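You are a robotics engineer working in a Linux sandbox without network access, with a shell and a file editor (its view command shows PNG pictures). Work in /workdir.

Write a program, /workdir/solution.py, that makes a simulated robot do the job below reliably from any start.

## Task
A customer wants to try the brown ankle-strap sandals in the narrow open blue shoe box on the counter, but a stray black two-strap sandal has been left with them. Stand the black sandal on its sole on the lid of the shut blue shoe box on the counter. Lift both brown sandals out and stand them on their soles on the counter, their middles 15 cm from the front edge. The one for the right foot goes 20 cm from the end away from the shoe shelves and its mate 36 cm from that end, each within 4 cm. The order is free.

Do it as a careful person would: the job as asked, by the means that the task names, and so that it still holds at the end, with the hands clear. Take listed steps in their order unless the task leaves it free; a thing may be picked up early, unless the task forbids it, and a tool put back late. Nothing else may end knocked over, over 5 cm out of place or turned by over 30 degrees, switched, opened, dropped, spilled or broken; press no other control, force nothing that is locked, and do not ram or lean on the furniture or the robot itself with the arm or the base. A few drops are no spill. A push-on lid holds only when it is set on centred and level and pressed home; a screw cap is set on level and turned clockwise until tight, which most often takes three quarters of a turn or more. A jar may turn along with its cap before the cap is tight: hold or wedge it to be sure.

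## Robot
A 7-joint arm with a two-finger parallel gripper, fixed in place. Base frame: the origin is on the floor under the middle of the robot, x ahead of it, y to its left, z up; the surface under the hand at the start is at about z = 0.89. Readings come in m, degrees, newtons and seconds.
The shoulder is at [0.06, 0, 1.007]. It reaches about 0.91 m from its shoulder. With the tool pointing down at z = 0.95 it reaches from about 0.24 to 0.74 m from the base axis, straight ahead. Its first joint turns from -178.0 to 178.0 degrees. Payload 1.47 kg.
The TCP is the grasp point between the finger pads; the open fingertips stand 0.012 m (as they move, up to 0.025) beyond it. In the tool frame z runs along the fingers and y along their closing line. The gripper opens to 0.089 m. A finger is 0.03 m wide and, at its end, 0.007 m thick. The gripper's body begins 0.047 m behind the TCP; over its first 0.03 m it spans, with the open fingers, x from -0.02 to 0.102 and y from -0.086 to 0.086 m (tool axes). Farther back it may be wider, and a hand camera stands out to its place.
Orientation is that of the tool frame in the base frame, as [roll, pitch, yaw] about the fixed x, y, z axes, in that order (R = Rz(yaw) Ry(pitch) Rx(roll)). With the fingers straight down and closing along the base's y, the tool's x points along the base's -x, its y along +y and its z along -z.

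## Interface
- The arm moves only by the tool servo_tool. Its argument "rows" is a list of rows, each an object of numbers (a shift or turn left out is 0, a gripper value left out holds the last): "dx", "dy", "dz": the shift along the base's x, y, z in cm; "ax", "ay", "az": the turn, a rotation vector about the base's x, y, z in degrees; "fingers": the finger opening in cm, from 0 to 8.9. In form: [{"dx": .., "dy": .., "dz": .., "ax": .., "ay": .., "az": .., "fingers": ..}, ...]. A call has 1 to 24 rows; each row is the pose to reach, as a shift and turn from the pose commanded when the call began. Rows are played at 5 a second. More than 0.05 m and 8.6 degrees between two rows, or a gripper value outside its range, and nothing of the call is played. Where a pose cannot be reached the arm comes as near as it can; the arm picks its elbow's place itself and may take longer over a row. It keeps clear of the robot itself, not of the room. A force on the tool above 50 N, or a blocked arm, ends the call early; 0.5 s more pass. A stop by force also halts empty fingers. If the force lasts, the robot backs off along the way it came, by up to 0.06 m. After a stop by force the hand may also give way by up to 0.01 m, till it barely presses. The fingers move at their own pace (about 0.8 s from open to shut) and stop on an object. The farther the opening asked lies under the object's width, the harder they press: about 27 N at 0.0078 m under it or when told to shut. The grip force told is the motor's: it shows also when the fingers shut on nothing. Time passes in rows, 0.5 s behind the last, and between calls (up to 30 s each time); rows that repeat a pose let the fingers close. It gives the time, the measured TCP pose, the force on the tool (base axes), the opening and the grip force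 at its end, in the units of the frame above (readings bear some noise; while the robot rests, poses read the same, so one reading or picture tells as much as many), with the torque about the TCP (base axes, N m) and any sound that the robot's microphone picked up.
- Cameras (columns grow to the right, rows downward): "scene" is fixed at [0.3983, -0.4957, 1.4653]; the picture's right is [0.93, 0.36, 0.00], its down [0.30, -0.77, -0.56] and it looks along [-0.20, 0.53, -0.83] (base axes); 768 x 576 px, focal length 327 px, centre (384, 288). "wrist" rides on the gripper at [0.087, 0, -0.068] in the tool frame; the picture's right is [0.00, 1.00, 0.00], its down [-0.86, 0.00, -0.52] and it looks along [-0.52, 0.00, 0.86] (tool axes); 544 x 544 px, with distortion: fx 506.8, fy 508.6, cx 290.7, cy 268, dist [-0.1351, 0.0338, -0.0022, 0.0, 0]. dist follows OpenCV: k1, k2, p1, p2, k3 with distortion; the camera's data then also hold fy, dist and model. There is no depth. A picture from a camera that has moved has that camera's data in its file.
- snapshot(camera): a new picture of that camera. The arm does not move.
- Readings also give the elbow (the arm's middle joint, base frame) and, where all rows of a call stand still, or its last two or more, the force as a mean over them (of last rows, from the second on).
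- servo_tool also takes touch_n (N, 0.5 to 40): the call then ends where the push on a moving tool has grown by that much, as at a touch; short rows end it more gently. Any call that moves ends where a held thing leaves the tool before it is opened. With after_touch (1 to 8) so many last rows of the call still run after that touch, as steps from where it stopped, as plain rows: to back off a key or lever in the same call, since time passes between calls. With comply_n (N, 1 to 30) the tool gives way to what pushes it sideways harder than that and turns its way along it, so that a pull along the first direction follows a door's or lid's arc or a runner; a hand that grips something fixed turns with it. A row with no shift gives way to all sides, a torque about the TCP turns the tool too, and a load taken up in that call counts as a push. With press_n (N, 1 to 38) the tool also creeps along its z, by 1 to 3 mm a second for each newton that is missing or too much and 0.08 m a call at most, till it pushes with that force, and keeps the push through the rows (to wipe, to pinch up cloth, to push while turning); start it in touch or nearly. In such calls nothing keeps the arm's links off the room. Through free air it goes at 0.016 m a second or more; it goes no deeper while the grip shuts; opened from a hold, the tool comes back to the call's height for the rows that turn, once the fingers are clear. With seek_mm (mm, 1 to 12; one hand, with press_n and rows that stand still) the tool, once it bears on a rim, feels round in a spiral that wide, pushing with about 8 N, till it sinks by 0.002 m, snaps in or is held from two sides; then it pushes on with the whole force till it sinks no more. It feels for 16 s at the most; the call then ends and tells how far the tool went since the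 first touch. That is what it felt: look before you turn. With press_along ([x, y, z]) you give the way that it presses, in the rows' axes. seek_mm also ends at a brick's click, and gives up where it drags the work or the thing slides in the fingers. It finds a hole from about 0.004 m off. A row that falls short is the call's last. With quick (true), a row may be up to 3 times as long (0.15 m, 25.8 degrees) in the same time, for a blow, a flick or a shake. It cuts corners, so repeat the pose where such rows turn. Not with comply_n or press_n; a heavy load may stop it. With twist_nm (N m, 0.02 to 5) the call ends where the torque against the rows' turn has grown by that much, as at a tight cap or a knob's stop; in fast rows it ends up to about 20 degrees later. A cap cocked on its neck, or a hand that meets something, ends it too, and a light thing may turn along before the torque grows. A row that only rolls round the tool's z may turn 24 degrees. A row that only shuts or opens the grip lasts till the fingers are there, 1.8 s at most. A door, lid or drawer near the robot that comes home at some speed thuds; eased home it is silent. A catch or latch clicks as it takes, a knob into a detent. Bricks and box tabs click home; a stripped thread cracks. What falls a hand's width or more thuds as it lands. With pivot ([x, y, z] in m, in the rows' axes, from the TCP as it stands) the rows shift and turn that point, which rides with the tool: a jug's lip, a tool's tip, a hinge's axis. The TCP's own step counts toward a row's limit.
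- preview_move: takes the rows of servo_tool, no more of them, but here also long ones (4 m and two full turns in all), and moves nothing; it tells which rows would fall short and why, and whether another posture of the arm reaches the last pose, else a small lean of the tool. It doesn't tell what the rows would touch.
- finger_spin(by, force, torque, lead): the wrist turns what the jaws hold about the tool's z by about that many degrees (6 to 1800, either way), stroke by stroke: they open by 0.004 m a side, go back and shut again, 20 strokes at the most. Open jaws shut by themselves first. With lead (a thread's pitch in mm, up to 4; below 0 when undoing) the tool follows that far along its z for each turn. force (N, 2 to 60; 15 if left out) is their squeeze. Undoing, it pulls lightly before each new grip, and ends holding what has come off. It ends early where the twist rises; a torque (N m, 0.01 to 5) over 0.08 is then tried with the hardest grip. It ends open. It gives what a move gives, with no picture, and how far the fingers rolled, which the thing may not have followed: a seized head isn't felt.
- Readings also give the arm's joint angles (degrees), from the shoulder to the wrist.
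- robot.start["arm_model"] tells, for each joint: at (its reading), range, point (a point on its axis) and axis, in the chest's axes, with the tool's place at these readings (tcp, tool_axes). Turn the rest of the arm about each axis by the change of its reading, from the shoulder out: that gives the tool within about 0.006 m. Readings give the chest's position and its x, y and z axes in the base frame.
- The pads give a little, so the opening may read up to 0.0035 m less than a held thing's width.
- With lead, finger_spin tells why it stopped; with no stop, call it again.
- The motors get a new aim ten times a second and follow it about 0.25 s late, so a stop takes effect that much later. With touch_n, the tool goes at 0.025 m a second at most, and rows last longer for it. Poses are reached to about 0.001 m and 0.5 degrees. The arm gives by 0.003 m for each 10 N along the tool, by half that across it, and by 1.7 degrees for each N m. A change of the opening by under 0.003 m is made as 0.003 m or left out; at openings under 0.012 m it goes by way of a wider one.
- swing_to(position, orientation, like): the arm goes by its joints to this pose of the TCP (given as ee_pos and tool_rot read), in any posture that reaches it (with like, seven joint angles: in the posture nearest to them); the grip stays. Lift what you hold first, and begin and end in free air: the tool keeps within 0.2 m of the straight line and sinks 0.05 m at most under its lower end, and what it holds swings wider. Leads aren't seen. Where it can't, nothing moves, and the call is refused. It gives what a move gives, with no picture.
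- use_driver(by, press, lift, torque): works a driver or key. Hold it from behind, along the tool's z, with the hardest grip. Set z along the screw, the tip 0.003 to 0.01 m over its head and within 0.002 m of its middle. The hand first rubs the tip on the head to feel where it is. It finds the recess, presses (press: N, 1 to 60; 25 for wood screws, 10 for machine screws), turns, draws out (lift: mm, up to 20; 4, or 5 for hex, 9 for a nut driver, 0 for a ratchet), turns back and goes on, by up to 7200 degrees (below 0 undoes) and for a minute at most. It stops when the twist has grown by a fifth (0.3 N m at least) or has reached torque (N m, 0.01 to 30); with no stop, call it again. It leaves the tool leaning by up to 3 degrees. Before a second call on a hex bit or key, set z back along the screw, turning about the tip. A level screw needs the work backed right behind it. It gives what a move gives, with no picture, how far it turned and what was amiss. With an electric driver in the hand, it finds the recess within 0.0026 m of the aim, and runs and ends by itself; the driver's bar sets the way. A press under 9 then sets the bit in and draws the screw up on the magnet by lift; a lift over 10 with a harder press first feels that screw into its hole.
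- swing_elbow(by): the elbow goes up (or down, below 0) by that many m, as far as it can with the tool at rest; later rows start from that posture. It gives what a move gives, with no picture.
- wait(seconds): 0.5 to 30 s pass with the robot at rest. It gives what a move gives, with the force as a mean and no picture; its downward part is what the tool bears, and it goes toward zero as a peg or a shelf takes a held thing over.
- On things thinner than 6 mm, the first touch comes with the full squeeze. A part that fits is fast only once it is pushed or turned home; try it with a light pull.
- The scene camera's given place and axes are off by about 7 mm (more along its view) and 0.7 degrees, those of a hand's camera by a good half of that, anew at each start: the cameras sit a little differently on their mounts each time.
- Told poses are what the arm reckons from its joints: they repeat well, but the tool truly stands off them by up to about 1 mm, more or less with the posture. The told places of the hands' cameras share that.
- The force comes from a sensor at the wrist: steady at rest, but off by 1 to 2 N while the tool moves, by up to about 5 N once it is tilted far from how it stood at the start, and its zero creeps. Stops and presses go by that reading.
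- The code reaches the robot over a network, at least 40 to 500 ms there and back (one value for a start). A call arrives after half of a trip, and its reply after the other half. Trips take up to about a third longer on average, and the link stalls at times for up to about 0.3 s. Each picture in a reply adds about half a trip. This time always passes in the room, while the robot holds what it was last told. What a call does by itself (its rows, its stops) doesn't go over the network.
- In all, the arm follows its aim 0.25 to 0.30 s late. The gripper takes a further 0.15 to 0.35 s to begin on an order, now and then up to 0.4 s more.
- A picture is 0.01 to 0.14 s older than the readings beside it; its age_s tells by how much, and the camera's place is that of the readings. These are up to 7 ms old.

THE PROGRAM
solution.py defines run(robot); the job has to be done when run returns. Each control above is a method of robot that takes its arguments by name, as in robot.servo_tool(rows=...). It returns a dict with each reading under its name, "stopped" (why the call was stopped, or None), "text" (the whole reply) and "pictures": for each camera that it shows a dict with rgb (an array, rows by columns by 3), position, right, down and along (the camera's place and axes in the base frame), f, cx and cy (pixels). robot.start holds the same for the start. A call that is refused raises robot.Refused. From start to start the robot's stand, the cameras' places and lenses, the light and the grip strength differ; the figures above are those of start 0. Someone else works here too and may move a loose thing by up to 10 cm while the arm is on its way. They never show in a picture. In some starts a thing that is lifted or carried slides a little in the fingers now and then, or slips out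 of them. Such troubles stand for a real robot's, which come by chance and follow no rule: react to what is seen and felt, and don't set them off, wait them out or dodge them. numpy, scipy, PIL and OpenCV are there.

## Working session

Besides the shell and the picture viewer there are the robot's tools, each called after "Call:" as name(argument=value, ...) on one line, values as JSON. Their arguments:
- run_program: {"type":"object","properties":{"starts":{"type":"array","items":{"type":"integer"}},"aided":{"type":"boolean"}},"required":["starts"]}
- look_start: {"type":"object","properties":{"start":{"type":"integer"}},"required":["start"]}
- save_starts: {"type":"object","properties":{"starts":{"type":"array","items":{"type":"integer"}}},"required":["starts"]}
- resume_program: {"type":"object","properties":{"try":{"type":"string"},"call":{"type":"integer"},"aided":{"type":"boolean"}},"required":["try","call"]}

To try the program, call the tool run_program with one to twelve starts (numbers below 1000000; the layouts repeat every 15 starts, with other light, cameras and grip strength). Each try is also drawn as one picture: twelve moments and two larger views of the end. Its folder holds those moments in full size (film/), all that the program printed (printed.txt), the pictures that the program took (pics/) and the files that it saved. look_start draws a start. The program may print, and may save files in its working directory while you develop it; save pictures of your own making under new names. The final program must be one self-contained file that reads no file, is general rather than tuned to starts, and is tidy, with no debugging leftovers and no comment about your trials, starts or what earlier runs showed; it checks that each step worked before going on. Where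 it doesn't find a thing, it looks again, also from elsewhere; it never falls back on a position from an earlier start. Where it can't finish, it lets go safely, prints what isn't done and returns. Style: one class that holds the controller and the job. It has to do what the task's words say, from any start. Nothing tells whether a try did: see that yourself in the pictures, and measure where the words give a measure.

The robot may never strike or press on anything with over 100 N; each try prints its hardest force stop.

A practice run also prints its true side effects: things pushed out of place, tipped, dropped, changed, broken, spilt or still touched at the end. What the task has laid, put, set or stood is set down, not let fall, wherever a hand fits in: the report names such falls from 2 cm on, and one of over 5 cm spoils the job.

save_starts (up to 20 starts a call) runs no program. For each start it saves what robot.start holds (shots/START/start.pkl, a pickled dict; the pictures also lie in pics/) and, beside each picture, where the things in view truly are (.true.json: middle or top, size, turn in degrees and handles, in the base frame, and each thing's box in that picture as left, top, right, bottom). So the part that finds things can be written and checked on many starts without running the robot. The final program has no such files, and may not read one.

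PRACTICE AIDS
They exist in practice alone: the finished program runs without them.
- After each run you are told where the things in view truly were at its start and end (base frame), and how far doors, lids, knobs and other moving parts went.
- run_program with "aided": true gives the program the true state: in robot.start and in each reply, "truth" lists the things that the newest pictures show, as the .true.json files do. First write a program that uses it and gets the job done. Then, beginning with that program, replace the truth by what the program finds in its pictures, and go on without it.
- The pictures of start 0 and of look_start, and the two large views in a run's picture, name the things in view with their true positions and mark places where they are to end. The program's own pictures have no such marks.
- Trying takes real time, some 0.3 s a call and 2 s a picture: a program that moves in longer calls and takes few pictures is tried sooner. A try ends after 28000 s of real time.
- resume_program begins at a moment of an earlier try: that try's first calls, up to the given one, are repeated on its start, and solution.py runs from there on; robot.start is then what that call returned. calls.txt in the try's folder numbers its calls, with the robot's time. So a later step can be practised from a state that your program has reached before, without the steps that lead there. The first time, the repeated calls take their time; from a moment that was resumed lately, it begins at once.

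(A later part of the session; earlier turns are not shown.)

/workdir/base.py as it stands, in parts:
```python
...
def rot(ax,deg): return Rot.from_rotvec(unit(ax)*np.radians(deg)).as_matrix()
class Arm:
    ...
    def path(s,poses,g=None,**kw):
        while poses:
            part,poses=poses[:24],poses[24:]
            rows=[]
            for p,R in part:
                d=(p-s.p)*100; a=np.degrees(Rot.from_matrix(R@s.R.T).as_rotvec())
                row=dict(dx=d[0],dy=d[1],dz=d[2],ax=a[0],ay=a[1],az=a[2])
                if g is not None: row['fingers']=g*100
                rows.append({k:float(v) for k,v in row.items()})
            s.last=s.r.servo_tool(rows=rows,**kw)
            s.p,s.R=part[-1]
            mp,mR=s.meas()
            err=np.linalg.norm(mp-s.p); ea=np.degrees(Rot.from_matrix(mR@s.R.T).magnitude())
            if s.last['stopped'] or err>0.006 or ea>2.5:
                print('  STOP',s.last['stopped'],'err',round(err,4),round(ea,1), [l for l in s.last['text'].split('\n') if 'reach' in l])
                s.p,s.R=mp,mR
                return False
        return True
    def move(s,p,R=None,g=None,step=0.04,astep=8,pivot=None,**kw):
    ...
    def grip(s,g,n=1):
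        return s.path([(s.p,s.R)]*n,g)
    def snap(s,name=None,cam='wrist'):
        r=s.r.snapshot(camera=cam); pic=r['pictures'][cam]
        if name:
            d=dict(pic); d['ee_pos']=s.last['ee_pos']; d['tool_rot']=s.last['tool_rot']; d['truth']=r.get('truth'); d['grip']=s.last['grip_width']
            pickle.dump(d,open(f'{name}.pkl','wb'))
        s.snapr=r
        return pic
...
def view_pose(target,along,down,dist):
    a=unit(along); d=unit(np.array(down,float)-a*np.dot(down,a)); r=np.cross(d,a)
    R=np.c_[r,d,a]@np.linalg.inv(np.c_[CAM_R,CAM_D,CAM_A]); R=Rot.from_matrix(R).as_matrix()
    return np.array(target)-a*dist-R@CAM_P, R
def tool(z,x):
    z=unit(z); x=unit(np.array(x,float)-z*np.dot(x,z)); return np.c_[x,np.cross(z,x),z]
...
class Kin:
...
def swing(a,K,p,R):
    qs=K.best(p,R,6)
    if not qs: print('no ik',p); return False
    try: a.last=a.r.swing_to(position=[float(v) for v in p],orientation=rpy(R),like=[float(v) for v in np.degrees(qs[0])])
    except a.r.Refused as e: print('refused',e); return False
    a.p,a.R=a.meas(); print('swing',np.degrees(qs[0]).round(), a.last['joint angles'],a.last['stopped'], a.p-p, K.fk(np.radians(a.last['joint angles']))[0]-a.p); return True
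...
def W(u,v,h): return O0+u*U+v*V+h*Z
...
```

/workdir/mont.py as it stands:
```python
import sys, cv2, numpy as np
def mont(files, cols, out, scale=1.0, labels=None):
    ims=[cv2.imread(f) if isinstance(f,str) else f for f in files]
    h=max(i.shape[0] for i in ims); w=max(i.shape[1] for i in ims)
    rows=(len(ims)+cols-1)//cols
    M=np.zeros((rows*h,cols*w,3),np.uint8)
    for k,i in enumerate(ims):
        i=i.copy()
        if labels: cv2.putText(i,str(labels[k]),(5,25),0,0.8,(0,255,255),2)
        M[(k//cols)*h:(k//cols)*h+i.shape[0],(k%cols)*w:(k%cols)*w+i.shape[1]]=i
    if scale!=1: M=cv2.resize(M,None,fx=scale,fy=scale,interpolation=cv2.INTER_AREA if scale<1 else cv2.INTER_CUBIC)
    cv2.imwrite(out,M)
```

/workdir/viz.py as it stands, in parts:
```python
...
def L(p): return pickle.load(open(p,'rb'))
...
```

View /workdir/v/b.png

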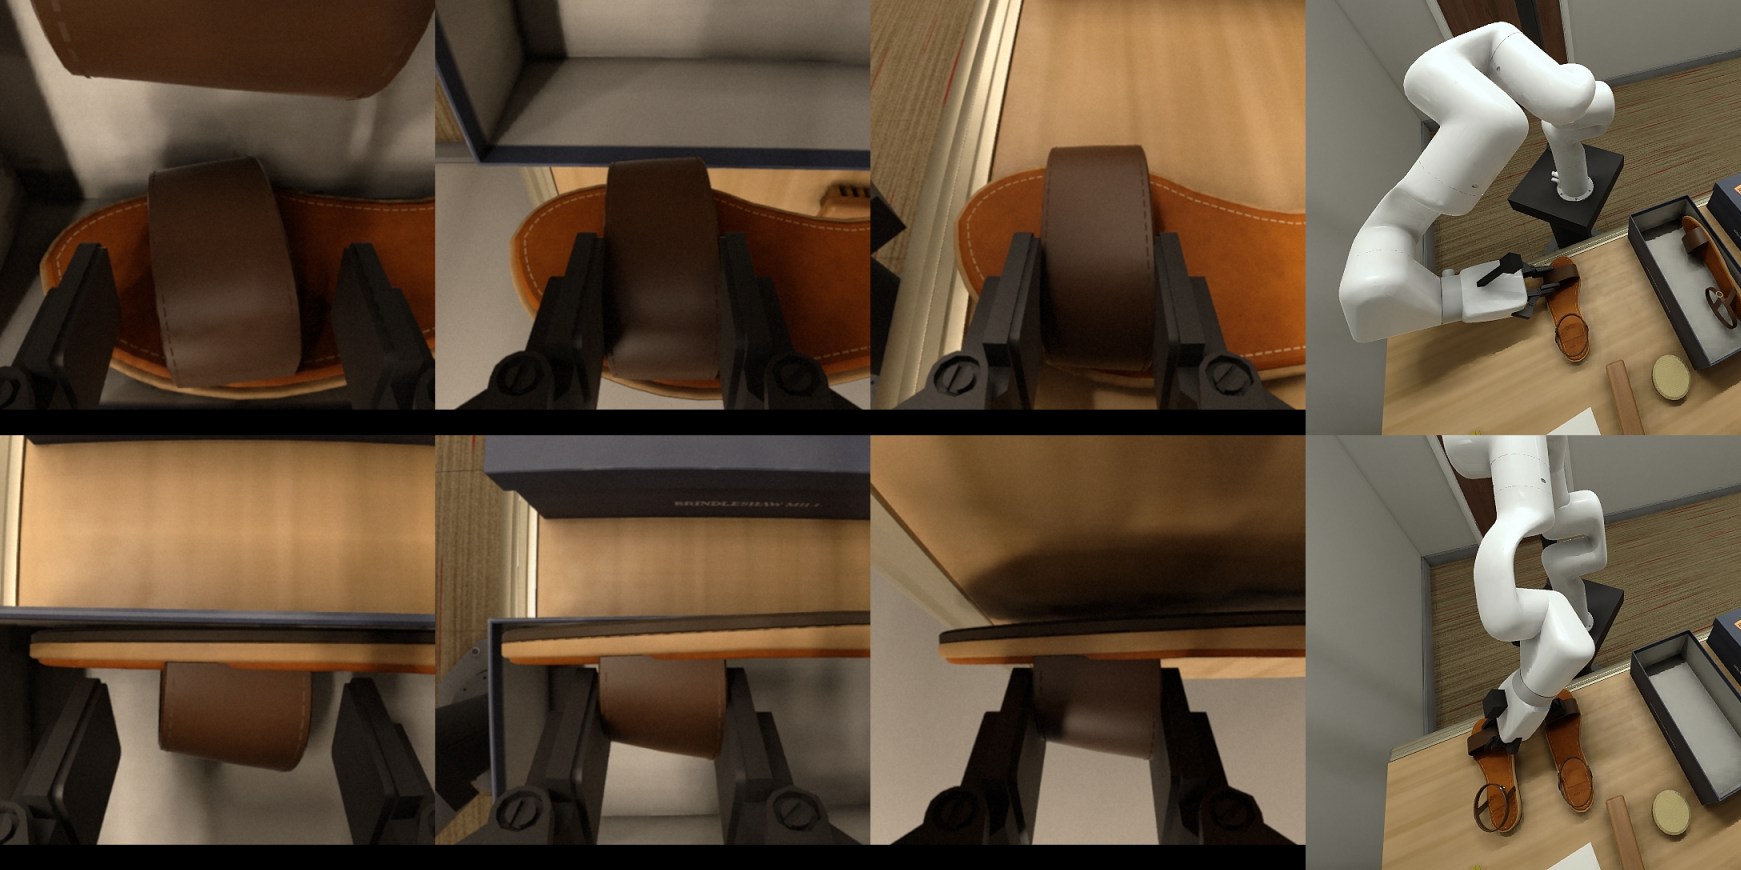

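```bash
cd /workdir; cat > e5.py <<'E'
def run(robot):
    global O0
    a=Arm(robot); K=Kin(robot.start)
    tr=robot.start['truth']; known={}
    def upd(tr,tag):
        for t in tr or []:
            if 'centre' not in t: continue
            nm=t['name']; c=np.array(t['centre'])
            if 'walnut' in nm: continue
            if nm in known and np.linalg.norm(np.array(known[nm]['centre'])-c)>0.008 and 'black' not in nm: print('  MOVED',tag,nm,known[nm]['centre'],known[nm].get('yaw'),c,t.get('yaw'))
            known[nm]=t
        out=[]
        for t in tr or []:
            if 'strap sandal' in t['name']:
                c=np.array(t['centre'])-O0; out.append('%s %.3f %.3f %.3f y%d t%d'%(t['name'][0],c@U,c@V,c[2],t['yaw'],t['tilt']))
        print(tag,a.last['t'],'w',a.last['grip_width'],a.last['finger_force'],'Fz',a.last['ft_force'][2],' | '.join(out))
    def S(n): a.snap(n); upd(a.snapr.get('truth'),n)
    k=[t for t in tr if 'black two' in t['name']][0]
    O0=np.array(k['centre'])-0.61*U-0.19*V; O0[2]=0.89
    upd(tr,'start')
    for i,az in enumerate((-80,-50,-20,10)):
        d=np.array([np.cos(np.radians(az)),np.sin(np.radians(az)),0])
        p,R=view_pose(0.6*d+0.89*Z,-Z+0.25*d,-d,0.54)
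        if i==0: swing(a,K,p,R)
        else: a.move(p,R)
        S(f's{i}')
    c=W(.61,.19,.1)
    a.move(*view_pose(c,-Z+0.3*U,-V,0.33)); S('k0')
    a.move(*view_pose(c,-Z-0.3*U,-V,0.33)); S('k1')
    k=known['black two-strap sandal']; y=np.radians(k['yaw']); f=np.array([np.cos(y),np.sin(y),0])
    R=tool(-Z,f); g=np.array(k['centre'])+0.005*f-0.002*Z
    swing(a,K,g+0.08*Z,R); S('k2')
    k=known['black two-strap sandal']; y=np.radians(k['yaw']); f=np.array([np.cos(y),np.sin(y),0])
    R=tool(-Z,f); g=np.array(k['centre'])+0.005*f-0.002*Z
    a.move(g+0.08*Z,R); a.move(g,step=0.005,touch_n=5); a.grip(0); upd(a.last['truth'],'shut')
    a.move(g+0.03*Z,step=0.02); S('k3')
    l=np.array(known['168 by 300 mm shoe box lid']['centre'])+0.038*Z-0.02*V
    a.move(l+0.03*Z); upd(a.last['truth'],'over'); a.move(l+0.03*Z,tool(-Z,V)); S('k4')
    a.move(l-0.01*Z,step=0.004,touch_n=4); a.grip(0.089); a.move(a.p+0.1*Z); upd(a.last['truth'],'set')
    a.move(*view_pose(l,-Z+0.3*U,-V,0.33)); S('k5')
    for nm,sg,ug in (('A',1,0.36),('B',-1,0.2)):
        b=known['harbour sandal box']; c=np.array(b['centre']); y=np.radians(b['yaw']); bu=-np.array([np.cos(y),np.sin(y),0]); bv=np.cross(bu,Z)
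        if bu@U<0: bu,bv=-bu,-bv
        swing(a,K,*view_pose(c,-Z-0.1*sg*U,-V,0.34)); S(nm+'a')
        a.move(*view_pose(c,-Z-0.5*sg*U,-V,0.34)); S(nm+'b')
        n=sg*bu; r=np.radians(18)
        R=tool(-Z*np.cos(r)-n*np.sin(r),(-Z*np.sin(r)+n*np.cos(r)))
        g=c-n*0.0675-0.0575*bv+0.028*Z+n*0.033
        swing(a,K,g-0.1*R[:,2],R); S(nm+'0')
        a.grip(0.065)
        a.move(g,step=0.005,touch_n=4); a.grip(0); upd(a.last['truth'],'shut')
        a.move(g+0.11*Z,step=0.015); S(nm+'1')
        Q=rot(np.cross(n,Z),80)
        p=W(ug,0.14-0.0575,0.04)-n*0.035
        a.move(W(0.42,0.085,0.19),None); upd(a.last['truth'],'carry')
        a.move(p+0.07*Z,Q@R); S(nm+'2')
        a.move(p-0.02*Z,step=0.004,touch_n=4); upd(a.last['truth'],'touch')
        a.grip(0.065)
        a.move(a.p-0.03*a.R[:,2]+0.03*Z); a.move(a.p+0.14*Z); upd(a.last['truth'],'set')
        a.grip(0.089)
    swing(a,K,*view_pose(W(0.28,0.15,0),-Z,-V,0.42)); S('e0')
    a.move(*view_pose(W(0.28,0.15,0),-Z+0.6*V,-V,0.38)); S('e1')
    a.move(*view_pose(W(0.28,0.15,0),-Z+0.5*U,-V,0.38)); S('e2')
E
sed -i "s/print('swing',np.degrees(qs\[0\]).*return True/return True/; s/if s.last\['stopped'\] or err/if s.last['stopped'] and 'as was asked' in s.last['stopped']: s.p,s.R=mp,mR; return False\n            if s.last['stopped'] or err/" base.py; cat base.py e5.py > solution.py; python3 -c "import solution"
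```

```text
(no output)
```

Call:
run_program(starts=[1,2,3,4,5,6], aided=true)

```text
start 1: the program ran to its end; ended at 136 s after 71 calls; force stops 0; side effects: none; picture: runs/006_start1/film.png
truly, at the start (base frame, m): black two-strap sandal middle [0.51, -0.283, 1.016], turned -135.0 degrees; 168 by 300 mm shoe box lid middle [0.679, -0.113, 0.974], turned -135.0 degrees; walnut ankle-strap sandal middle [0.48, -0.313, 0.931], turned 135.0 degrees; stock counter top [0.933, -0.141, 0.89], turned -135.0 degrees; walnut ankle-strap sandal middle [0.539, -0.254, 0.931], turned 135.0 degrees
truly, at the end (base frame, m): black two-strap sandal middle [0.66, -0.098, 1.014], turned -46.0 degrees; 168 by 300 mm shoe box lid middle [0.679, -0.113, 0.974], turned -135.0 degrees; walnut ankle-strap sandal middle [0.295, -0.434, 0.916], turned 130.0 degrees; stock counter top [0.933, -0.141, 0.89], turned -135.0 degrees; walnut ankle-strap sandal middle [0.193, -0.536, 0.916], turned 139.0 degrees; dust cloth middle [0.255, -0.742, 0.893], its own corners [[0.247, -0.657, 0.891], [0.242, -0.66, 0.893], [0.244, -0.663, 0.894], [0.25, -0.662, 0.896]], 27% lying open; new hold card middle [0.4, -0.626, 0.89], turned -131.0 degrees; crepe suede brush middle [0.456, -0.534, 0.905], turned -51.0 degrees
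truly, parts that move: printer power switch turns from -12 (shut) to 12 (open) degrees: 12 at the start, 12 to 12 on the way, 12 at the end; print key slides from 0 (shut) to 3 (open) mm: -0 at the start, -0 to -0 on the way, -0 at the end; markdown dial turns from -45 (shut) to 45 (open) degrees: -45 at the start, -45 to -45 on the way, -45 at the end; clear key slides from 0 (shut) to 3 (open) mm: -0 at the start, -0 to -0 on the way, -0 at the end; top care unit drawer slides from 0 (shut) to 465 (open) mm: 0 at the start, 0 to 0 on the way, 0 at the end; parcel scale tare button slides from 0 (shut) to 2 (open) mm: -0 at the start, -0 to -0 on the way, -0 at the end
0.0887 0.1 Fz -0.2 b 0.847 0.165 0.124 y-46 t0 | w 0.568 0.189 0.041 y135 t88 | w 0.651 0.190 0.041 y135 t88
Ab 52.7 w 0.0887 0.1 Fz -0.4 b 0.847 0.165 0.124 y-46 t0 | w 0.568 0.189 0.041 y135 t88 | w 0.651 0.190 0.041 y135 t88
A0 57.3 w 0.0887 0.0 Fz -0.2 b 0.847 0.165 0.124 y-46 t0 | w 0.568 0.189 0.041 y135 t88 | w 0.651 0.190 0.041 y135 t88
shut 67.0 w 0.0331 20.8 Fz -0.2 b 0.847 0.165 0.124 y-46 t0 | w 0.565 0.194 0.047 y133 t88 | w 0.648 0.191 0.041 y134 t88
A1 69.6 w 0.0328 24.5 Fz -1.9 b 0.847 0.165 0.124 y-46 t0 | w 0.565 0.194 0.158 y133 t88 | w 0.648 0.191 0.041 y134 t88
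carry 72.1 w 0.0328 24.7 Fz -2.0 b 0.847 0.165 0.124 y-46 t0 | w 0.411 0.146 0.160 y133 t88 | w 0.648 0.191 0.041 y134 t88
A2 75.1 w 0.0328 24.4 Fz -1.0 b 0.847 0.165 0.124 y-46 t0 | w 0.352 0.145 0.096 y132 t9 | w 0.648 0.191 0.041 y134 t88
touch 80.3 w 0.0325 23.4 Fz -0.8 b 0.847 0.165 0.124 y-46 t0 | w 0.353 0.145 0.031 y131 t4 | w 0.648 0.191 0.041 y134 t88
set 85.0 w 0.0647 0.0 Fz 0.4 b 0.847 0.165 0.124 y-46 t0 | w 0.351 0.145 0.026 y130 t0 | w 0.648 0.191 0.041 y134 t88
Ba 90.8 w 0.0887 0.0 Fz -0.1 b 0.847 0.165 0.124 y-46 t0 | w 0.351 0.145 0.026 y130 t0 | w 0.648 0.191 0.041 y134 t88
Bb 92.9 w 0.0887 0.1 Fz 0.1 b 0.847 0.165 0.124 y-46 t0 | w 0.351 0.145 0.026 y130 t0 | w 0.648 0.191 0.041 y134 t88
B0 96.5 w 0.0887 0.0 Fz 0.0 b 0.847 0.165 0.124 y-46 t0 | w 0.351 0.145 0.026 y130 t0 | w 0.648 0.191 0.041 y134 t88
shut 106.0 w 0.0331 20.8 Fz 0.1 b 0.847 0.165 0.124 y-46 t0 | w 0.351 0.145 0.026 y130 t0 | w 0.650 0.196 0.047 y136 t88
B1 108.5 w 0.0328 24.4 Fz -1.5 b 0.847 0.165 0.124 y-46 t0 | w 0.351 0.145 0.026 y130 t0 | w 0.650 0.195 0.157 y136 t88
carry 111.2 w 0.0328 24.0 Fz -1.6 b 0.847 0.165 0.124 y-46 t0 | w 0.351 0.145 0.026 y130 t0 | w 0.428 0.146 0.159 y136 t88
B2 114.0 w 0.0328 23.3 Fz -2.1 b 0.847 0.165 0.124 y-46 t0 | w 0.351 0.145 0.026 y130 t0 | w 0.206 0.145 0.095 y137 t10
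touch 119.2 w 0.0325 23.2 Fz -2.2 b 0.847 0.165 0.124 y-46 t0 | w 0.351 0.145 0.026 y130 t0 | w 0.206 0.145 0.032 y137 t7
set 124.0 w 0.0653 0.1 Fz -0.5 b 0.847 0.165 0.124 y-46 t0 | w 0.351 0.145 0.026 y130 t0 | w 0.207 0.145 0.026 y139 t0
e0 129.4 w 0.0887 0.1 Fz 0.0 b 0.847 0.165 0.124 y-46 t0 | w 0.351 0.145 0.026 y130 t0 | w 0.207 0.145 0.026 y139 t0
e1 132.5 w 0.0887 0.1 Fz -0.4 b 0.847 0.165 0.124 y-46 t0 | w 0.351 0.145 0.026 y130 t0 | w 0.207 0.145 0.026 y139 t0
e2 135.0 w 0.0887 0.0 Fz 0.6 b 0.847 0.165 0.124 y-46 t0 | w 0.351 0.145 0.026 y130 t0 | w 0.207 0.145 0.026 y139 t0

start 2: the program ran to its end; ended at 112 s after 71 calls; force stops 0; side effects: none; picture: runs/006_start2/film.png
truly, at the start (base frame, m): black two-strap sandal middle [0.58, -0.283, 1.016], turned -135.0 degrees; 168 by 300 mm shoe box lid middle [0.75, -0.113, 0.974], turned -135.0 degrees; walnut ankle-strap sandal middle [0.551, -0.313, 0.931], turned 135.0 degrees; stock counter top [1.004, -0.141, 0.89], turned -135.0 degrees; walnut ankle-strap sandal middle [0.61, -0.254, 0.931], turned 135.0 degrees; harbour sandal box middle [0.58, -0.283, 0.94], turned -135.0 degrees; foam applicator middle [0.591, -0.47, 0.903]; crepe suede brush middle [0.527, -0.534, 0.905], turned -51.0 degrees; old sale sticker middle [0.649, -0.06, 0.988], turned -125.0 degrees
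truly, at the end (base frame, m): black two-strap sandal middle [0.722, -0.103, 1.013], turned -116.0 degrees; 168 by 300 mm shoe box lid middle [0.75, -0.113, 0.974], turned -135.0 degrees; walnut ankle-strap sandal middle [0.362, -0.435, 0.916], turned 129.0 degrees; stock counter top [1.004, -0.141, 0.89], turned -135.0 degrees; walnut ankle-strap sandal middle [0.262, -0.535, 0.916], turned 138.0 degrees; dust cloth middle [0.325, -0.742, 0.893], its own corners [[0.317, -0.657, 0.891], [0.313, -0.66, 0.893], [0.315, -0.663, 0.894], [0.321, -0.662, 0.896]], 27% lying open; new hold card middle [0.47, -0.626, 0.89], turned -131.0 degrees; crepe suede brush middle [0.527, -0.534, 0.905], turned -51.0 degrees; top care unit drawer middle [0.411, -0.51, 0.761], slid to 0.0 (shut 0.0, open 0.465)
truly, parts that move: print key slides from 0 (shut) to 3 (open) mm: -0 at the start, -0 to -0 on the way, -0 at the end; top care unit drawer slides from 0 (shut) to 465 (open) mm: 0 at the start, 0 to 0 on the way, 0 at the end; markdown dial turns from -45 (shut) to 45 (open) degrees: -45 at the start, -45 to -45 on the way, -45 at the end; clear key slides from 0 (shut) to 3 (open) mm: -0 at the start, -0 to -0 on the way, -0 at the end; printer lid turns from 0 (shut) to 100 (open) degrees: -0 at the start, -0 to -0 on the way, -0 at the end; second care unit drawer slides from 0 (shut) to 465 (open) mm: 0 at the start, 0 to 0 on the way, 0 at the end; parcel scale tare button slides from 0 (shut) to 2 (open) mm: -0 at the start, -0 to -0 on the way, -0 at the end
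0.1 Fz 0.5 b 0.838 0.163 0.123 y-116 t0 | w 0.569 0.190 0.041 y135 t88 | w 0.652 0.191 0.041 y135 t88
Ab 42.2 w 0.0884 0.1 Fz 0.1 b 0.838 0.163 0.123 y-116 t0 | w 0.569 0.190 0.041 y135 t88 | w 0.652 0.191 0.041 y135 t88
A0 46.0 w 0.0884 0.0 Fz 0.4 b 0.838 0.163 0.123 y-116 t0 | w 0.569 0.190 0.041 y135 t88 | w 0.652 0.191 0.041 y135 t88
shut 54.4 w 0.0333 19.4 Fz 0.3 b 0.838 0.163 0.123 y-116 t0 | w 0.567 0.194 0.048 y134 t87 | w 0.650 0.191 0.041 y134 t88
A1 56.6 w 0.0326 23.1 Fz -1.9 b 0.838 0.163 0.123 y-116 t0 | w 0.567 0.194 0.158 y134 t87 | w 0.650 0.191 0.041 y134 t88
carry 58.4 w 0.0326 22.7 Fz -1.3 b 0.838 0.163 0.123 y-116 t0 | w 0.412 0.146 0.161 y134 t87 | w 0.650 0.191 0.041 y134 t88
A2 61.7 w 0.0337 25.9 Fz 0.9 b 0.838 0.163 0.123 y-116 t0 | w 0.349 0.137 0.065 y132 t29 | w 0.650 0.191 0.041 y134 t88
touch 65.7 w 0.032 25.4 Fz -1.9 b 0.838 0.163 0.123 y-116 t0 | w 0.350 0.143 0.034 y130 t9 | w 0.650 0.191 0.041 y134 t88
set 69.5 w 0.0649 0.1 Fz -0.4 b 0.838 0.163 0.123 y-116 t0 | w 0.348 0.143 0.026 y129 t0 | w 0.650 0.191 0.041 y134 t88
Ba 74.6 w 0.0887 0.1 Fz 0.3 b 0.838 0.163 0.123 y-116 t0 | w 0.348 0.143 0.026 y129 t0 | w 0.650 0.191 0.041 y134 t88
Bb 76.1 w 0.0887 0.0 Fz 0.3 b 0.838 0.163 0.123 y-116 t0 | w 0.348 0.143 0.026 y129 t0 | w 0.650 0.191 0.041 y134 t88
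B0 79.1 w 0.0887 0.1 Fz 0.2 b 0.838 0.163 0.123 y-116 t0 | w 0.348 0.143 0.026 y129 t0 | w 0.650 0.191 0.041 y134 t88
shut 87.2 w 0.034 20.0 Fz 0.1 b 0.838 0.163 0.123 y-116 t0 | w 0.348 0.143 0.026 y129 t0 | w 0.652 0.195 0.046 y136 t88
B1 89.6 w 0.0326 22.4 Fz -2.0 b 0.838 0.163 0.123 y-116 t0 | w 0.348 0.143 0.026 y129 t0 | w 0.652 0.195 0.157 y136 t88
carry 91.6 w 0.0326 22.4 Fz -2.2 b 0.838 0.163 0.123 y-116 t0 | w 0.348 0.143 0.026 y129 t0 | w 0.429 0.146 0.159 y137 t88
B2 94.4 w 0.0326 22.0 Fz -0.9 b 0.838 0.163 0.123 y-116 t0 | w 0.348 0.143 0.026 y129 t0 | w 0.206 0.145 0.096 y137 t6
touch 98.6 w 0.0326 21.8 Fz -0.7 b 0.838 0.163 0.123 y-116 t0 | w 0.348 0.143 0.026 y129 t0 | w 0.206 0.143 0.034 y137 t6
set 102.6 w 0.0653 0.0 Fz 0.5 b 0.838 0.163 0.123 y-116 t0 | w 0.348 0.143 0.026 y129 t0 | w 0.207 0.143 0.026 y138 t0
e0 107.3 w 0.0887 0.2 Fz 0.2 b 0.838 0.163 0.123 y-116 t0 | w 0.348 0.143 0.026 y129 t0 | w 0.207 0.143 0.026 y138 t0
e1 110.0 w 0.0887 0.1 Fz 0.9 b 0.838 0.163 0.123 y-116 t0 | w 0.348 0.143 0.026 y129 t0 | w 0.207 0.143 0.026 y138 t0
e2 112.2 w 0.0887 0.0 Fz 0.2 b 0.838 0.163 0.123 y-116 t0 | w 0.348 0.143 0.026 y129 t0 | w 0.207 0.143 0.026 y138 t0

start 3: the program ran to its end; ended at 118 s after 71 calls; force stops 0; side effects: none; picture: runs/006_start3/film.png
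truly, at the start (base frame, m): black two-strap sandal middle [0.474, -0.247, 1.016], turned -135.0 degrees; 168 by 300 mm shoe box lid middle [0.643, -0.078, 0.974], turned -135.0 degrees; walnut ankle-strap sandal middle [0.445, -0.277, 0.931], turned 135.0 degrees; stock counter top [0.898, -0.106, 0.89], turned -135.0 degrees; walnut ankle-strap sandal middle [0.504, -0.219, 0.931], turned 135.0 degrees; old sale sticker middle [0.543, -0.025, 0.988], turned -125.0 degrees; fern sandal box middle [0.643, -0.078, 0.938], turned -135.0 degrees; harbour sandal box middle [0.474, -0.247, 0.94], turned -135.0 degrees
truly, at the end (base frame, m): black two-strap sandal middle [0.624, -0.063, 1.014], turned -46.0 degrees; 168 by 300 mm shoe box lid middle [0.643, -0.078, 0.974], turned -135.0 degrees; walnut ankle-strap sandal middle [0.26, -0.397, 0.916], turned 131.0 degrees; stock counter top [0.898, -0.106, 0.89], turned -135.0 degrees; walnut ankle-strap sandal middle [0.156, -0.499, 0.916], turned 138.0 degrees; dust cloth middle [0.219, -0.707, 0.893], its own corners [[0.211, -0.622, 0.891], [0.207, -0.625, 0.893], [0.209, -0.627, 0.894], [0.215, -0.626, 0.896]], 27% lying open; new hold card middle [0.364, -0.59, 0.89], turned -131.0 degrees; crepe suede brush middle [0.421, -0.498, 0.905], turned -51.0 degrees
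truly, parts that move: printer power switch turns from -12 (shut) to 12 (open) degrees: 12 at the start, 12 to 12 on the way, 12 at the end; print key slides from 0 (shut) to 3 (open) mm: -0 at the start, -0 to -0 on the way, -0 at the end; markdown dial turns from -45 (shut) to 45 (open) degrees: -45 at the start, -45 to -45 on the way, -45 at the end; clear key slides from 0 (shut) to 3 (open) mm: -0 at the start, -0 to -0 on the way, -0 at the end; top care unit drawer slides from 0 (shut) to 465 (open) mm: 0 at the start, 0 to 0 on the way, 0 at the end; parcel scale tare button slides from 0 (shut) to 2 (open) mm: -0 at the start, -0 to -0 on the way, -0 at the end
8
Aa 42.0 w 0.0889 0.1 Fz 0.3 b 0.846 0.166 0.124 y-46 t0 | w 0.568 0.191 0.041 y135 t88 | w 0.651 0.190 0.041 y135 t88
Ab 44.3 w 0.0889 0.0 Fz 0.1 b 0.846 0.166 0.124 y-46 t0 | w 0.568 0.191 0.041 y135 t88 | w 0.651 0.190 0.041 y135 t88
A0 47.5 w 0.0889 0.2 Fz 0.2 b 0.846 0.166 0.124 y-46 t0 | w 0.568 0.191 0.041 y135 t88 | w 0.651 0.190 0.041 y135 t88
shut 56.0 w 0.0339 27.6 Fz 0.4 b 0.846 0.166 0.124 y-46 t0 | w 0.565 0.194 0.046 y133 t88 | w 0.648 0.193 0.041 y134 t88
A1 58.3 w 0.0324 27.9 Fz -1.6 b 0.846 0.166 0.124 y-46 t0 | w 0.567 0.194 0.157 y133 t88 | w 0.648 0.193 0.041 y134 t88
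carry 60.1 w 0.0324 27.3 Fz -1.6 b 0.846 0.166 0.124 y-46 t0 | w 0.410 0.147 0.159 y133 t88 | w 0.648 0.193 0.041 y134 t88
A2 63.0 w 0.0324 27.8 Fz -1.7 b 0.846 0.166 0.124 y-46 t0 | w 0.353 0.144 0.095 y132 t9 | w 0.648 0.193 0.041 y134 t88
touch 67.7 w 0.032 27.7 Fz -1.4 b 0.846 0.166 0.124 y-46 t0 | w 0.353 0.144 0.031 y132 t4 | w 0.648 0.193 0.041 y134 t88
set 72.6 w 0.0644 0.0 Fz 0.4 b 0.846 0.166 0.124 y-46 t0 | w 0.353 0.145 0.026 y131 t0 | w 0.648 0.193 0.041 y134 t88
Ba 79.0 w 0.0885 0.1 Fz 0.3 b 0.846 0.166 0.124 y-46 t0 | w 0.353 0.145 0.026 y131 t0 | w 0.648 0.193 0.041 y134 t88
Bb 80.6 w 0.0885 0.0 Fz 0.4 b 0.846 0.166 0.124 y-46 t0 | w 0.353 0.145 0.026 y131 t0 | w 0.648 0.193 0.041 y134 t88
B0 83.6 w 0.0885 0.1 Fz 0.5 b 0.846 0.166 0.124 y-46 t0 | w 0.353 0.145 0.026 y131 t0 | w 0.648 0.193 0.041 y134 t88
shut 92.0 w 0.0331 22.5 Fz 0.3 b 0.846 0.166 0.124 y-46 t0 | w 0.353 0.145 0.026 y131 t0 | w 0.650 0.196 0.046 y137 t89
B1 94.3 w 0.0328 25.5 Fz -1.5 b 0.846 0.166 0.124 y-46 t0 | w 0.353 0.145 0.026 y131 t0 | w 0.652 0.196 0.156 y137 t89
carry 96.4 w 0.0328 25.7 Fz -1.2 b 0.846 0.166 0.124 y-46 t0 | w 0.353 0.145 0.026 y131 t0 | w 0.430 0.145 0.158 y137 t89
B2 99.3 w 0.0328 25.6 Fz -1.3 b 0.846 0.166 0.124 y-46 t0 | w 0.353 0.145 0.026 y131 t0 | w 0.204 0.143 0.093 y136 t10
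touch 103.8 w 0.0324 25.0 Fz -1.7 b 0.846 0.166 0.124 y-46 t0 | w 0.353 0.144 0.026 y131 t0 | w 0.206 0.145 0.033 y137 t7
set 107.8 w 0.0647 0.0 Fz 0.1 b 0.846 0.166 0.124 y-46 t0 | w 0.353 0.145 0.026 y131 t0 | w 0.207 0.143 0.026 y138 t0
e0 113.2 w 0.0889 0.0 Fz 0.1 b 0.846 0.166 0.124 y-46 t0 | w 0.353 0.145 0.026 y131 t0 | w 0.207 0.143 0.026 y138 t0
e1 115.6 w 0.0889 0.1 Fz 0.3 b 0.846 0.166 0.124 y-46 t0 | w 0.353 0.145 0.026 y131 t0 | w 0.207 0.143 0.026 y138 t0
e2 117.7 w 0.0889 0.0 Fz 0.8 b 0.846 0.166 0.124 y-46 t0 | w 0.353 0.145 0.026 y131 t0 | w 0.207 0.143 0.026 y138 t0

start 4: the program ran to its end; ended at 115 s after 71 calls; force stops 0; side effects: none; picture: runs/006_start4/film.png
truly, at the start (base frame, m): black two-strap sandal middle [0.51, -0.283, 1.016], turned -135.0 degrees; 168 by 300 mm shoe box lid middle [0.679, -0.113, 0.974], turned -135.0 degrees; walnut ankle-strap sandal middle [0.48, -0.313, 0.931], turned 135.0 degrees; stock counter top [0.933, -0.141, 0.89], turned -135.0 degrees; walnut ankle-strap sandal middle [0.539, -0.254, 0.931], turned 135.0 degrees; harbour sandal box middle [0.509, -0.283, 0.94], turned -135.0 degrees; old sale sticker middle [0.578, -0.06, 0.988], turned -125.0 degrees; foam applicator middle [0.52, -0.47, 0.903]; crepe suede brush middle [0.456, -0.534, 0.905], turned -51.0 degrees
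truly, at the end (base frame, m): black two-strap sandal middle [0.66, -0.096, 1.014], turned -46.0 degrees; 168 by 300 mm shoe box lid middle [0.679, -0.113, 0.974], turned -135.0 degrees; walnut ankle-strap sandal middle [0.295, -0.432, 0.916], turned 131.0 degrees; stock counter top [0.933, -0.141, 0.89], turned -135.0 degrees; walnut ankle-strap sandal middle [0.194, -0.534, 0.916], turned 139.0 degrees; dust cloth middle [0.255, -0.742, 0.893], its own corners [[0.247, -0.657, 0.891], [0.242, -0.66, 0.893], [0.244, -0.663, 0.894], [0.25, -0.662, 0.896]], 27% lying open; new hold card middle [0.4, -0.626, 0.89], turned -131.0 degrees; crepe suede brush middle [0.456, -0.534, 0.905], turned -51.0 degrees; parcel scale tare button middle [0.362, -0.821, 0.954], slid to -0.0 (shut 0.0, open 0.002)
truly, parts that move: printer power switch turns from -12 (shut) to 12 (open) degrees: 12 at the start, 12 to 12 on the way, 12 at the end; print key slides from 0 (shut) to 3 (open) mm: -0 at the start, -0 to -0 on the way, -0 at the end; markdown dial turns from -45 (shut) to 45 (open) degrees: -45 at the start, -45 to -45 on the way, -45 at the end; clear key slides from 0 (shut) to 3 (open) mm: -0 at the start, -0 to -0 on the way, -0 at the end; parcel scale tare button slides from 0 (shut) to 2 (open) mm: -0 at the start, -0 to -0 on the way, -0 at the end; top care unit drawer slides from 0 (shut) to 465 (open) mm: 0 at the start, 0 to 0 on the way, 0 at the end
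 t88
Aa 40.9 w 0.0889 0.1 Fz 0.3 b 0.848 0.164 0.124 y-46 t0 | w 0.568 0.189 0.041 y135 t88 | w 0.651 0.190 0.041 y135 t88
Ab 42.4 w 0.0889 0.0 Fz 1.6 b 0.848 0.164 0.124 y-46 t0 | w 0.568 0.189 0.041 y135 t88 | w 0.651 0.190 0.041 y135 t88
A0 46.5 w 0.0889 0.2 Fz 0.1 b 0.848 0.164 0.124 y-46 t0 | w 0.568 0.189 0.041 y135 t88 | w 0.651 0.190 0.041 y135 t88
shut 55.0 w 0.0331 21.9 Fz 0.0 b 0.848 0.164 0.124 y-46 t0 | w 0.567 0.192 0.047 y133 t88 | w 0.649 0.191 0.041 y134 t88
A1 57.3 w 0.0324 24.6 Fz -1.8 b 0.848 0.164 0.124 y-46 t0 | w 0.566 0.193 0.157 y133 t88 | w 0.649 0.191 0.041 y134 t88
carry 59.2 w 0.032 25.1 Fz -1.7 b 0.848 0.164 0.124 y-46 t0 | w 0.411 0.145 0.159 y133 t88 | w 0.649 0.191 0.041 y134 t88
A2 62.3 w 0.0324 25.0 Fz -1.1 b 0.848 0.164 0.124 y-46 t0 | w 0.353 0.143 0.095 y132 t9 | w 0.649 0.191 0.041 y134 t88
touch 67.0 w 0.032 24.5 Fz -1.2 b 0.848 0.164 0.124 y-46 t0 | w 0.353 0.143 0.031 y132 t3 | w 0.649 0.191 0.041 y134 t88
set 71.0 w 0.0644 0.0 Fz 0.1 b 0.848 0.164 0.124 y-46 t0 | w 0.353 0.143 0.026 y131 t0 | w 0.649 0.191 0.041 y134 t88
Ba 76.3 w 0.0885 0.2 Fz 0.3 b 0.848 0.164 0.124 y-46 t0 | w 0.353 0.143 0.026 y131 t0 | w 0.649 0.191 0.041 y134 t88
Bb 78.0 w 0.0885 0.1 Fz 0.4 b 0.848 0.164 0.124 y-46 t0 | w 0.353 0.143 0.026 y131 t0 | w 0.649 0.191 0.041 y134 t88
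B0 81.1 w 0.0885 0.1 Fz 0.2 b 0.848 0.164 0.124 y-46 t0 | w 0.353 0.143 0.026 y131 t0 | w 0.649 0.191 0.041 y134 t88
shut 89.6 w 0.0328 21.3 Fz 0.1 b 0.848 0.164 0.124 y-46 t0 | w 0.353 0.143 0.026 y131 t0 | w 0.652 0.194 0.046 y136 t88
B1 91.8 w 0.0324 25.1 Fz -1.6 b 0.848 0.164 0.124 y-46 t0 | w 0.353 0.143 0.026 y131 t0 | w 0.652 0.194 0.157 y137 t88
carry 93.9 w 0.0324 25.3 Fz -1.7 b 0.848 0.164 0.124 y-46 t0 | w 0.353 0.143 0.026 y131 t0 | w 0.430 0.146 0.160 y137 t88
B2 96.6 w 0.0324 24.6 Fz -1.5 b 0.848 0.164 0.124 y-46 t0 | w 0.353 0.143 0.026 y131 t0 | w 0.207 0.145 0.095 y137 t9
touch 101.2 w 0.032 24.5 Fz -1.0 b 0.848 0.164 0.124 y-46 t0 | w 0.353 0.143 0.026 y131 t0 | w 0.208 0.144 0.033 y137 t8
set 105.2 w 0.0647 0.1 Fz 0.3 b 0.848 0.164 0.124 y-46 t0 | w 0.353 0.143 0.026 y131 t0 | w 0.209 0.144 0.026 y139 t0
e0 110.2 w 0.0889 0.1 Fz 0.4 b 0.848 0.164 0.124 y-46 t0 | w 0.353 0.143 0.026 y131 t0 | w 0.209 0.144 0.026 y139 t0
e1 112.8 w 0.0889 0.1 Fz 0.6 b 0.848 0.164 0.124 y-46 t0 | w 0.353 0.143 0.026 y131 t0 | w 0.209 0.144 0.026 y139 t0
e2 114.9 w 0.0889 0.1 Fz 0.8 b 0.848 0.164 0.124 y-46 t0 | w 0.353 0.143 0.026 y131 t0 | w 0.209 0.144 0.026 y139 t0

start 5: the program ran to its end; ended at 124 s after 71 calls; force stops 0; side effects: none; picture: runs/006_start5/film.png
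truly, at the start (base frame, m): black two-strap sandal middle [0.58, -0.283, 1.016], turned -135.0 degrees; 168 by 300 mm shoe box lid middle [0.75, -0.113, 0.974], turned -135.0 degrees; walnut ankle-strap sandal middle [0.551, -0.313, 0.931], turned 135.0 degrees; stock counter top [1.004, -0.141, 0.89], turned -135.0 degrees; walnut ankle-strap sandal middle [0.61, -0.254, 0.931], turned 135.0 degrees; old sale sticker middle [0.649, -0.06, 0.988], turned -125.0 degrees
truly, at the end (base frame, m): black two-strap sandal middle [0.726, -0.099, 1.013], turned -125.0 degrees; 168 by 300 mm shoe box lid middle [0.75, -0.113, 0.974], turned -135.0 degrees; walnut ankle-strap sandal middle [0.365, -0.433, 0.916], turned 130.0 degrees; stock counter top [1.004, -0.141, 0.89], turned -135.0 degrees; walnut ankle-strap sandal middle [0.262, -0.532, 0.916], turned 138.0 degrees; dust cloth middle [0.325, -0.742, 0.893], its own corners [[0.317, -0.657, 0.891], [0.313, -0.66, 0.893], [0.315, -0.663, 0.894], [0.321, -0.662, 0.896]], 27% lying open; new hold card middle [0.47, -0.626, 0.89], turned -131.0 degrees; crepe suede brush middle [0.527, -0.534, 0.905], turned -51.0 degrees
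truly, parts that move: printer power switch turns from -12 (shut) to 12 (open) degrees: 12 at the start, 12 to 12 on the way, 12 at the end; print key slides from 0 (shut) to 3 (open) mm: -0 at the start, -0 to -0 on the way, -0 at the end; markdown dial turns from -45 (shut) to 45 (open) degrees: -45 at the start, -45 to -45 on the way, -45 at the end; clear key slides from 0 (shut) to 3 (open) mm: -0 at the start, -0 to -0 on the way, -0 at the end; top care unit drawer slides from 0 (shut) to 465 (open) mm: 0 at the start, 0 to 0 on the way, 0 at the end; parcel scale tare button slides from 0 (shut) to 2 (open) mm: -0 at the start, -0 to -0 on the way, -0 at the end
 0.843 0.163 0.123 y-125 t0 | w 0.569 0.190 0.041 y135 t88 | w 0.652 0.191 0.041 y135 t88
Ab 46.5 w 0.0888 0.0 Fz -0.2 b 0.843 0.163 0.123 y-125 t0 | w 0.569 0.190 0.041 y135 t88 | w 0.652 0.191 0.041 y135 t88
A0 49.9 w 0.0888 0.0 Fz 0.1 b 0.843 0.163 0.123 y-125 t0 | w 0.569 0.190 0.041 y135 t88 | w 0.652 0.191 0.041 y135 t88
shut 58.5 w 0.0336 23.3 Fz -0.1 b 0.843 0.163 0.123 y-125 t0 | w 0.567 0.192 0.047 y133 t89 | w 0.650 0.191 0.041 y135 t88
A1 60.8 w 0.0329 25.8 Fz -1.9 b 0.843 0.163 0.123 y-125 t0 | w 0.567 0.192 0.157 y133 t88 | w 0.649 0.192 0.041 y134 t88
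carry 63.6 w 0.0329 26.0 Fz -1.6 b 0.843 0.163 0.123 y-125 t0 | w 0.413 0.145 0.160 y133 t88 | w 0.649 0.192 0.041 y134 t88
A2 67.3 w 0.0329 24.9 Fz -2.2 b 0.843 0.163 0.123 y-125 t0 | w 0.352 0.144 0.096 y132 t8 | w 0.649 0.192 0.041 y134 t88
touch 72.2 w 0.0324 25.0 Fz -2.2 b 0.843 0.163 0.123 y-125 t0 | w 0.353 0.145 0.032 y131 t3 | w 0.649 0.192 0.041 y134 t88
set 77.2 w 0.0648 0.1 Fz -0.8 b 0.843 0.163 0.123 y-125 t0 | w 0.352 0.144 0.026 y130 t0 | w 0.649 0.192 0.041 y134 t88
Ba 82.4 w 0.0888 0.1 Fz -0.2 b 0.843 0.163 0.123 y-125 t0 | w 0.352 0.144 0.026 y130 t0 | w 0.649 0.192 0.041 y134 t88
Bb 84.3 w 0.0888 0.0 Fz -0.4 b 0.843 0.163 0.123 y-125 t0 | w 0.352 0.144 0.026 y130 t0 | w 0.649 0.192 0.041 y134 t88
B0 87.6 w 0.0888 0.0 Fz -0.2 b 0.843 0.163 0.123 y-125 t0 | w 0.352 0.144 0.026 y130 t0 | w 0.649 0.192 0.041 y134 t88
shut 96.6 w 0.0336 21.3 Fz 0.1 b 0.843 0.163 0.123 y-125 t0 | w 0.352 0.144 0.026 y130 t0 | w 0.652 0.194 0.047 y136 t88
B1 98.9 w 0.0329 25.0 Fz -2.1 b 0.843 0.163 0.123 y-125 t0 | w 0.352 0.144 0.026 y130 t0 | w 0.652 0.194 0.157 y136 t88
carry 101.2 w 0.0329 25.5 Fz -2.2 b 0.843 0.163 0.123 y-125 t0 | w 0.352 0.144 0.026 y130 t0 | w 0.430 0.146 0.159 y136 t88
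B2 104.1 w 0.0329 25.9 Fz -2.1 b 0.843 0.163 0.123 y-125 t0 | w 0.352 0.144 0.026 y130 t0 | w 0.208 0.142 0.092 y136 t9
touch 108.7 w 0.0329 25.4 Fz -1.9 b 0.843 0.163 0.123 y-125 t0 | w 0.352 0.144 0.026 y130 t0 | w 0.208 0.143 0.033 y137 t8
set 112.7 w 0.0653 0.1 Fz -0.1 b 0.843 0.163 0.123 y-125 t0 | w 0.352 0.144 0.026 y130 t0 | w 0.209 0.141 0.026 y138 t0
e0 117.9 w 0.0888 0.0 Fz -0.2 b 0.843 0.163 0.123 y-125 t0 | w 0.352 0.144 0.026 y130 t0 | w 0.209 0.141 0.026 y138 t0
e1 121.0 w 0.0888 0.1 Fz 0.0 b 0.843 0.163 0.123 y-125 t0 | w 0.352 0.144 0.026 y130 t0 | w 0.209 0.141 0.026 y138 t0
e2 123.2 w 0.0888 0.0 Fz 0.3 b 0.843 0.163 0.123 y-125 t0 | w 0.352 0.144 0.026 y130 t0 | w 0.209 0.141 0.026 y138 t0

start 6: the program ran to its end; ended at 128 s after 71 calls; force stops 0; side effects: none; picture: runs/006_start6/film.png
truly, at the start (base frame, m): black two-strap sandal middle [0.474, -0.247, 1.016], turned -135.0 degrees; 168 by 300 mm shoe box lid middle [0.643, -0.078, 0.974], turned -135.0 degrees; walnut ankle-strap sandal middle [0.445, -0.277, 0.931], turned 135.0 degrees; walnut ankle-strap sandal middle [0.504, -0.219, 0.931], turned 135.0 degrees; harbour sandal box middle [0.474, -0.247, 0.94], turned -135.0 degrees; foam applicator middle [0.484, -0.435, 0.903]; crepe suede brush middle [0.421, -0.498, 0.905], turned -51.0 degrees; old sale sticker middle [0.543, -0.025, 0.988], turned -125.0 degrees; new hold card middle [0.364, -0.59, 0.89], turned -131.0 degrees; VOID stamp middle [0.552, -0.551, 0.929], turned -130.0 degrees; HELD stamp middle [0.619, -0.491, 0.926], turned -143.0 degrees
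truly, at the end (base frame, m): black two-strap sandal middle [0.625, -0.068, 1.014], turned -41.0 degrees; 168 by 300 mm shoe box lid middle [0.643, -0.078, 0.974], turned -135.0 degrees; walnut ankle-strap sandal middle [0.258, -0.397, 0.916], turned 130.0 degrees; walnut ankle-strap sandal middle [0.146, -0.507, 0.916], turned 131.0 degrees; dust cloth middle [0.219, -0.707, 0.893], its own corners [[0.211, -0.622, 0.891], [0.207, -0.625, 0.893], [0.209, -0.627, 0.894], [0.215, -0.626, 0.896]], 27% lying open; new hold card middle [0.364, -0.59, 0.89], turned -131.0 degrees; crepe suede brush middle [0.421, -0.498, 0.905], turned -51.0 degrees
truly, parts that move: top care unit drawer slides from 0 (shut) to 465 (open) mm: 0 at the start, 0 to 0 on the way, 0 at the end; parcel scale tare button slides from 0 (shut) to 2 (open) mm: -0 at the start, -0 to -0 on the way, -0 at the end
 w 0.0888 0.2 Fz -0.2 b 0.843 0.170 0.124 y-41 t0 | w 0.568 0.191 0.041 y135 t88 | w 0.651 0.190 0.041 y135 t88
Ab 50.8 w 0.0888 0.0 Fz -0.2 b 0.843 0.170 0.124 y-41 t0 | w 0.568 0.191 0.041 y135 t88 | w 0.651 0.190 0.041 y135 t88
A0 55.0 w 0.0888 0.1 Fz -0.2 b 0.843 0.170 0.124 y-41 t0 | w 0.568 0.191 0.041 y135 t88 | w 0.651 0.190 0.041 y135 t88
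shut 63.9 w 0.0336 20.2 Fz 0.5 b 0.843 0.170 0.124 y-41 t0 | w 0.567 0.194 0.046 y133 t88 | w 0.649 0.192 0.041 y135 t88
A1 66.3 w 0.0329 23.0 Fz -1.7 b 0.843 0.170 0.124 y-41 t0 | w 0.567 0.194 0.156 y134 t88 | w 0.649 0.192 0.041 y134 t88
carry 68.5 w 0.0329 22.3 Fz -2.4 b 0.843 0.170 0.124 y-41 t0 | w 0.411 0.146 0.158 y133 t88 | w 0.649 0.192 0.041 y134 t88
A2 71.3 w 0.0331 22.9 Fz -1.2 b 0.843 0.170 0.124 y-41 t0 | w 0.353 0.144 0.096 y132 t9 | w 0.649 0.192 0.041 y134 t88
touch 76.3 w 0.0329 22.9 Fz -1.1 b 0.843 0.170 0.124 y-41 t0 | w 0.353 0.144 0.032 y131 t4 | w 0.649 0.192 0.041 y134 t88
set 80.4 w 0.0653 0.0 Fz 0.4 b 0.843 0.170 0.124 y-41 t0 | w 0.351 0.143 0.026 y130 t0 | w 0.649 0.192 0.041 y134 t88
Ba 86.0 w 0.0888 0.1 Fz 0.1 b 0.843 0.170 0.124 y-41 t0 | w 0.351 0.143 0.026 y130 t0 | w 0.649 0.192 0.041 y134 t88
Bb 87.8 w 0.0888 0.1 Fz 0.1 b 0.843 0.170 0.124 y-41 t0 | w 0.351 0.143 0.026 y130 t0 | w 0.649 0.192 0.041 y134 t88
B0 91.2 w 0.0888 0.0 Fz 0.1 b 0.843 0.170 0.124 y-41 t0 | w 0.351 0.143 0.026 y130 t0 | w 0.649 0.192 0.041 y134 t88
shut 99.9 w 0.034 20.1 Fz 0.2 b 0.843 0.170 0.124 y-41 t0 | w 0.351 0.143 0.026 y130 t0 | w 0.652 0.196 0.046 y137 t89
B1 102.3 w 0.0331 25.9 Fz -1.3 b 0.843 0.170 0.124 y-41 t0 | w 0.351 0.143 0.026 y130 t0 | w 0.648 0.194 0.145 y139 t72
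carry 104.7 w 0.0331 26.2 Fz -1.6 b 0.843 0.170 0.124 y-41 t0 | w 0.351 0.143 0.026 y130 t0 | w 0.425 0.144 0.146 y139 t72
B2 107.5 w 0.0331 25.5 Fz -2.1 b 0.843 0.170 0.124 y-41 t0 | w 0.351 0.143 0.026 y130 t0 | w 0.194 0.141 0.092 y133 t9
touch 112.1 w 0.0329 26.3 Fz -1.8 b 0.843 0.170 0.124 y-41 t0 | w 0.351 0.143 0.026 y130 t0 | w 0.196 0.143 0.037 y135 t12
set 116.6 w 0.0653 0.0 Fz -0.2 b 0.843 0.170 0.124 y-41 t0 | w 0.351 0.143 0.026 y130 t0 | w 0.194 0.142 0.026 y131 t0
e0 121.9 w 0.0888 0.1 Fz -0.3 b 0.843 0.170 0.124 y-41 t0 | w 0.351 0.143 0.026 y130 t0 | w 0.194 0.142 0.026 y131 t0
e1 124.7 w 0.0888 0.0 Fz 0.6 b 0.843 0.170 0.124 y-41 t0 | w 0.351 0.143 0.026 y130 t0 | w 0.194 0.142 0.026 y131 t0
e2 127.3 w 0.0888 0.2 Fz -0.1 b 0.843 0.170 0.124 y-41 t0 | w 0.351 0.143 0.026 y130 t0 | w 0.194 0.142 0.026 y131 t0
```

```bash
cd /workdir; grep -hE "STOP|MOVED|refused|no ik" runs/006_start*/printed.txt | cut -c1-200; python3 -c "
from viz import *
ims=[L(f'runs/006_start{s}/{n}.pkl')['rgb'][...,::-1] for s in (1,2,3) for n in ['s0','s1','s2','s3','Ab','e0']]
mont(ims,6,'v/b.png',0.5)
"
```

```text
  STOP None err 0.0437 0.4 ['out of reach, approached as far as the arm can: row 6 (row 6: the arm is stretched; short by 0.008 m and 0.0 degrees)']
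  STOP None err 0.0369 75.1 ['out of reach, approached as far as the arm can: row 3 (row 3: the arm is stretched; short by 0.005 m and 8.0 degrees)']
  STOP None err 0.1004 0.2 ['out of reach, approached as far as the arm can: row 1 (row 1: the arm is stretched; short by 0.034 m and 0.0 degrees)']
  STOP None err 0.0445 0.4 ['out of reach, approached as far as the arm can: row 6 (row 6: the arm is stretched; short by 0.009 m and 0.0 degrees)']
  STOP None err 0.0402 78.6 ['out of reach, approached as far as the arm can: row 2 (row 2: the arm is stretched; short by 0.004 m and 4.0 degrees)']
  STOP None err 0.0977 0.1 ['out of reach, approached as far as the arm can: row 1 (row 1: the arm is stretched; short by 0.03 m and 0.0 degrees)']
```

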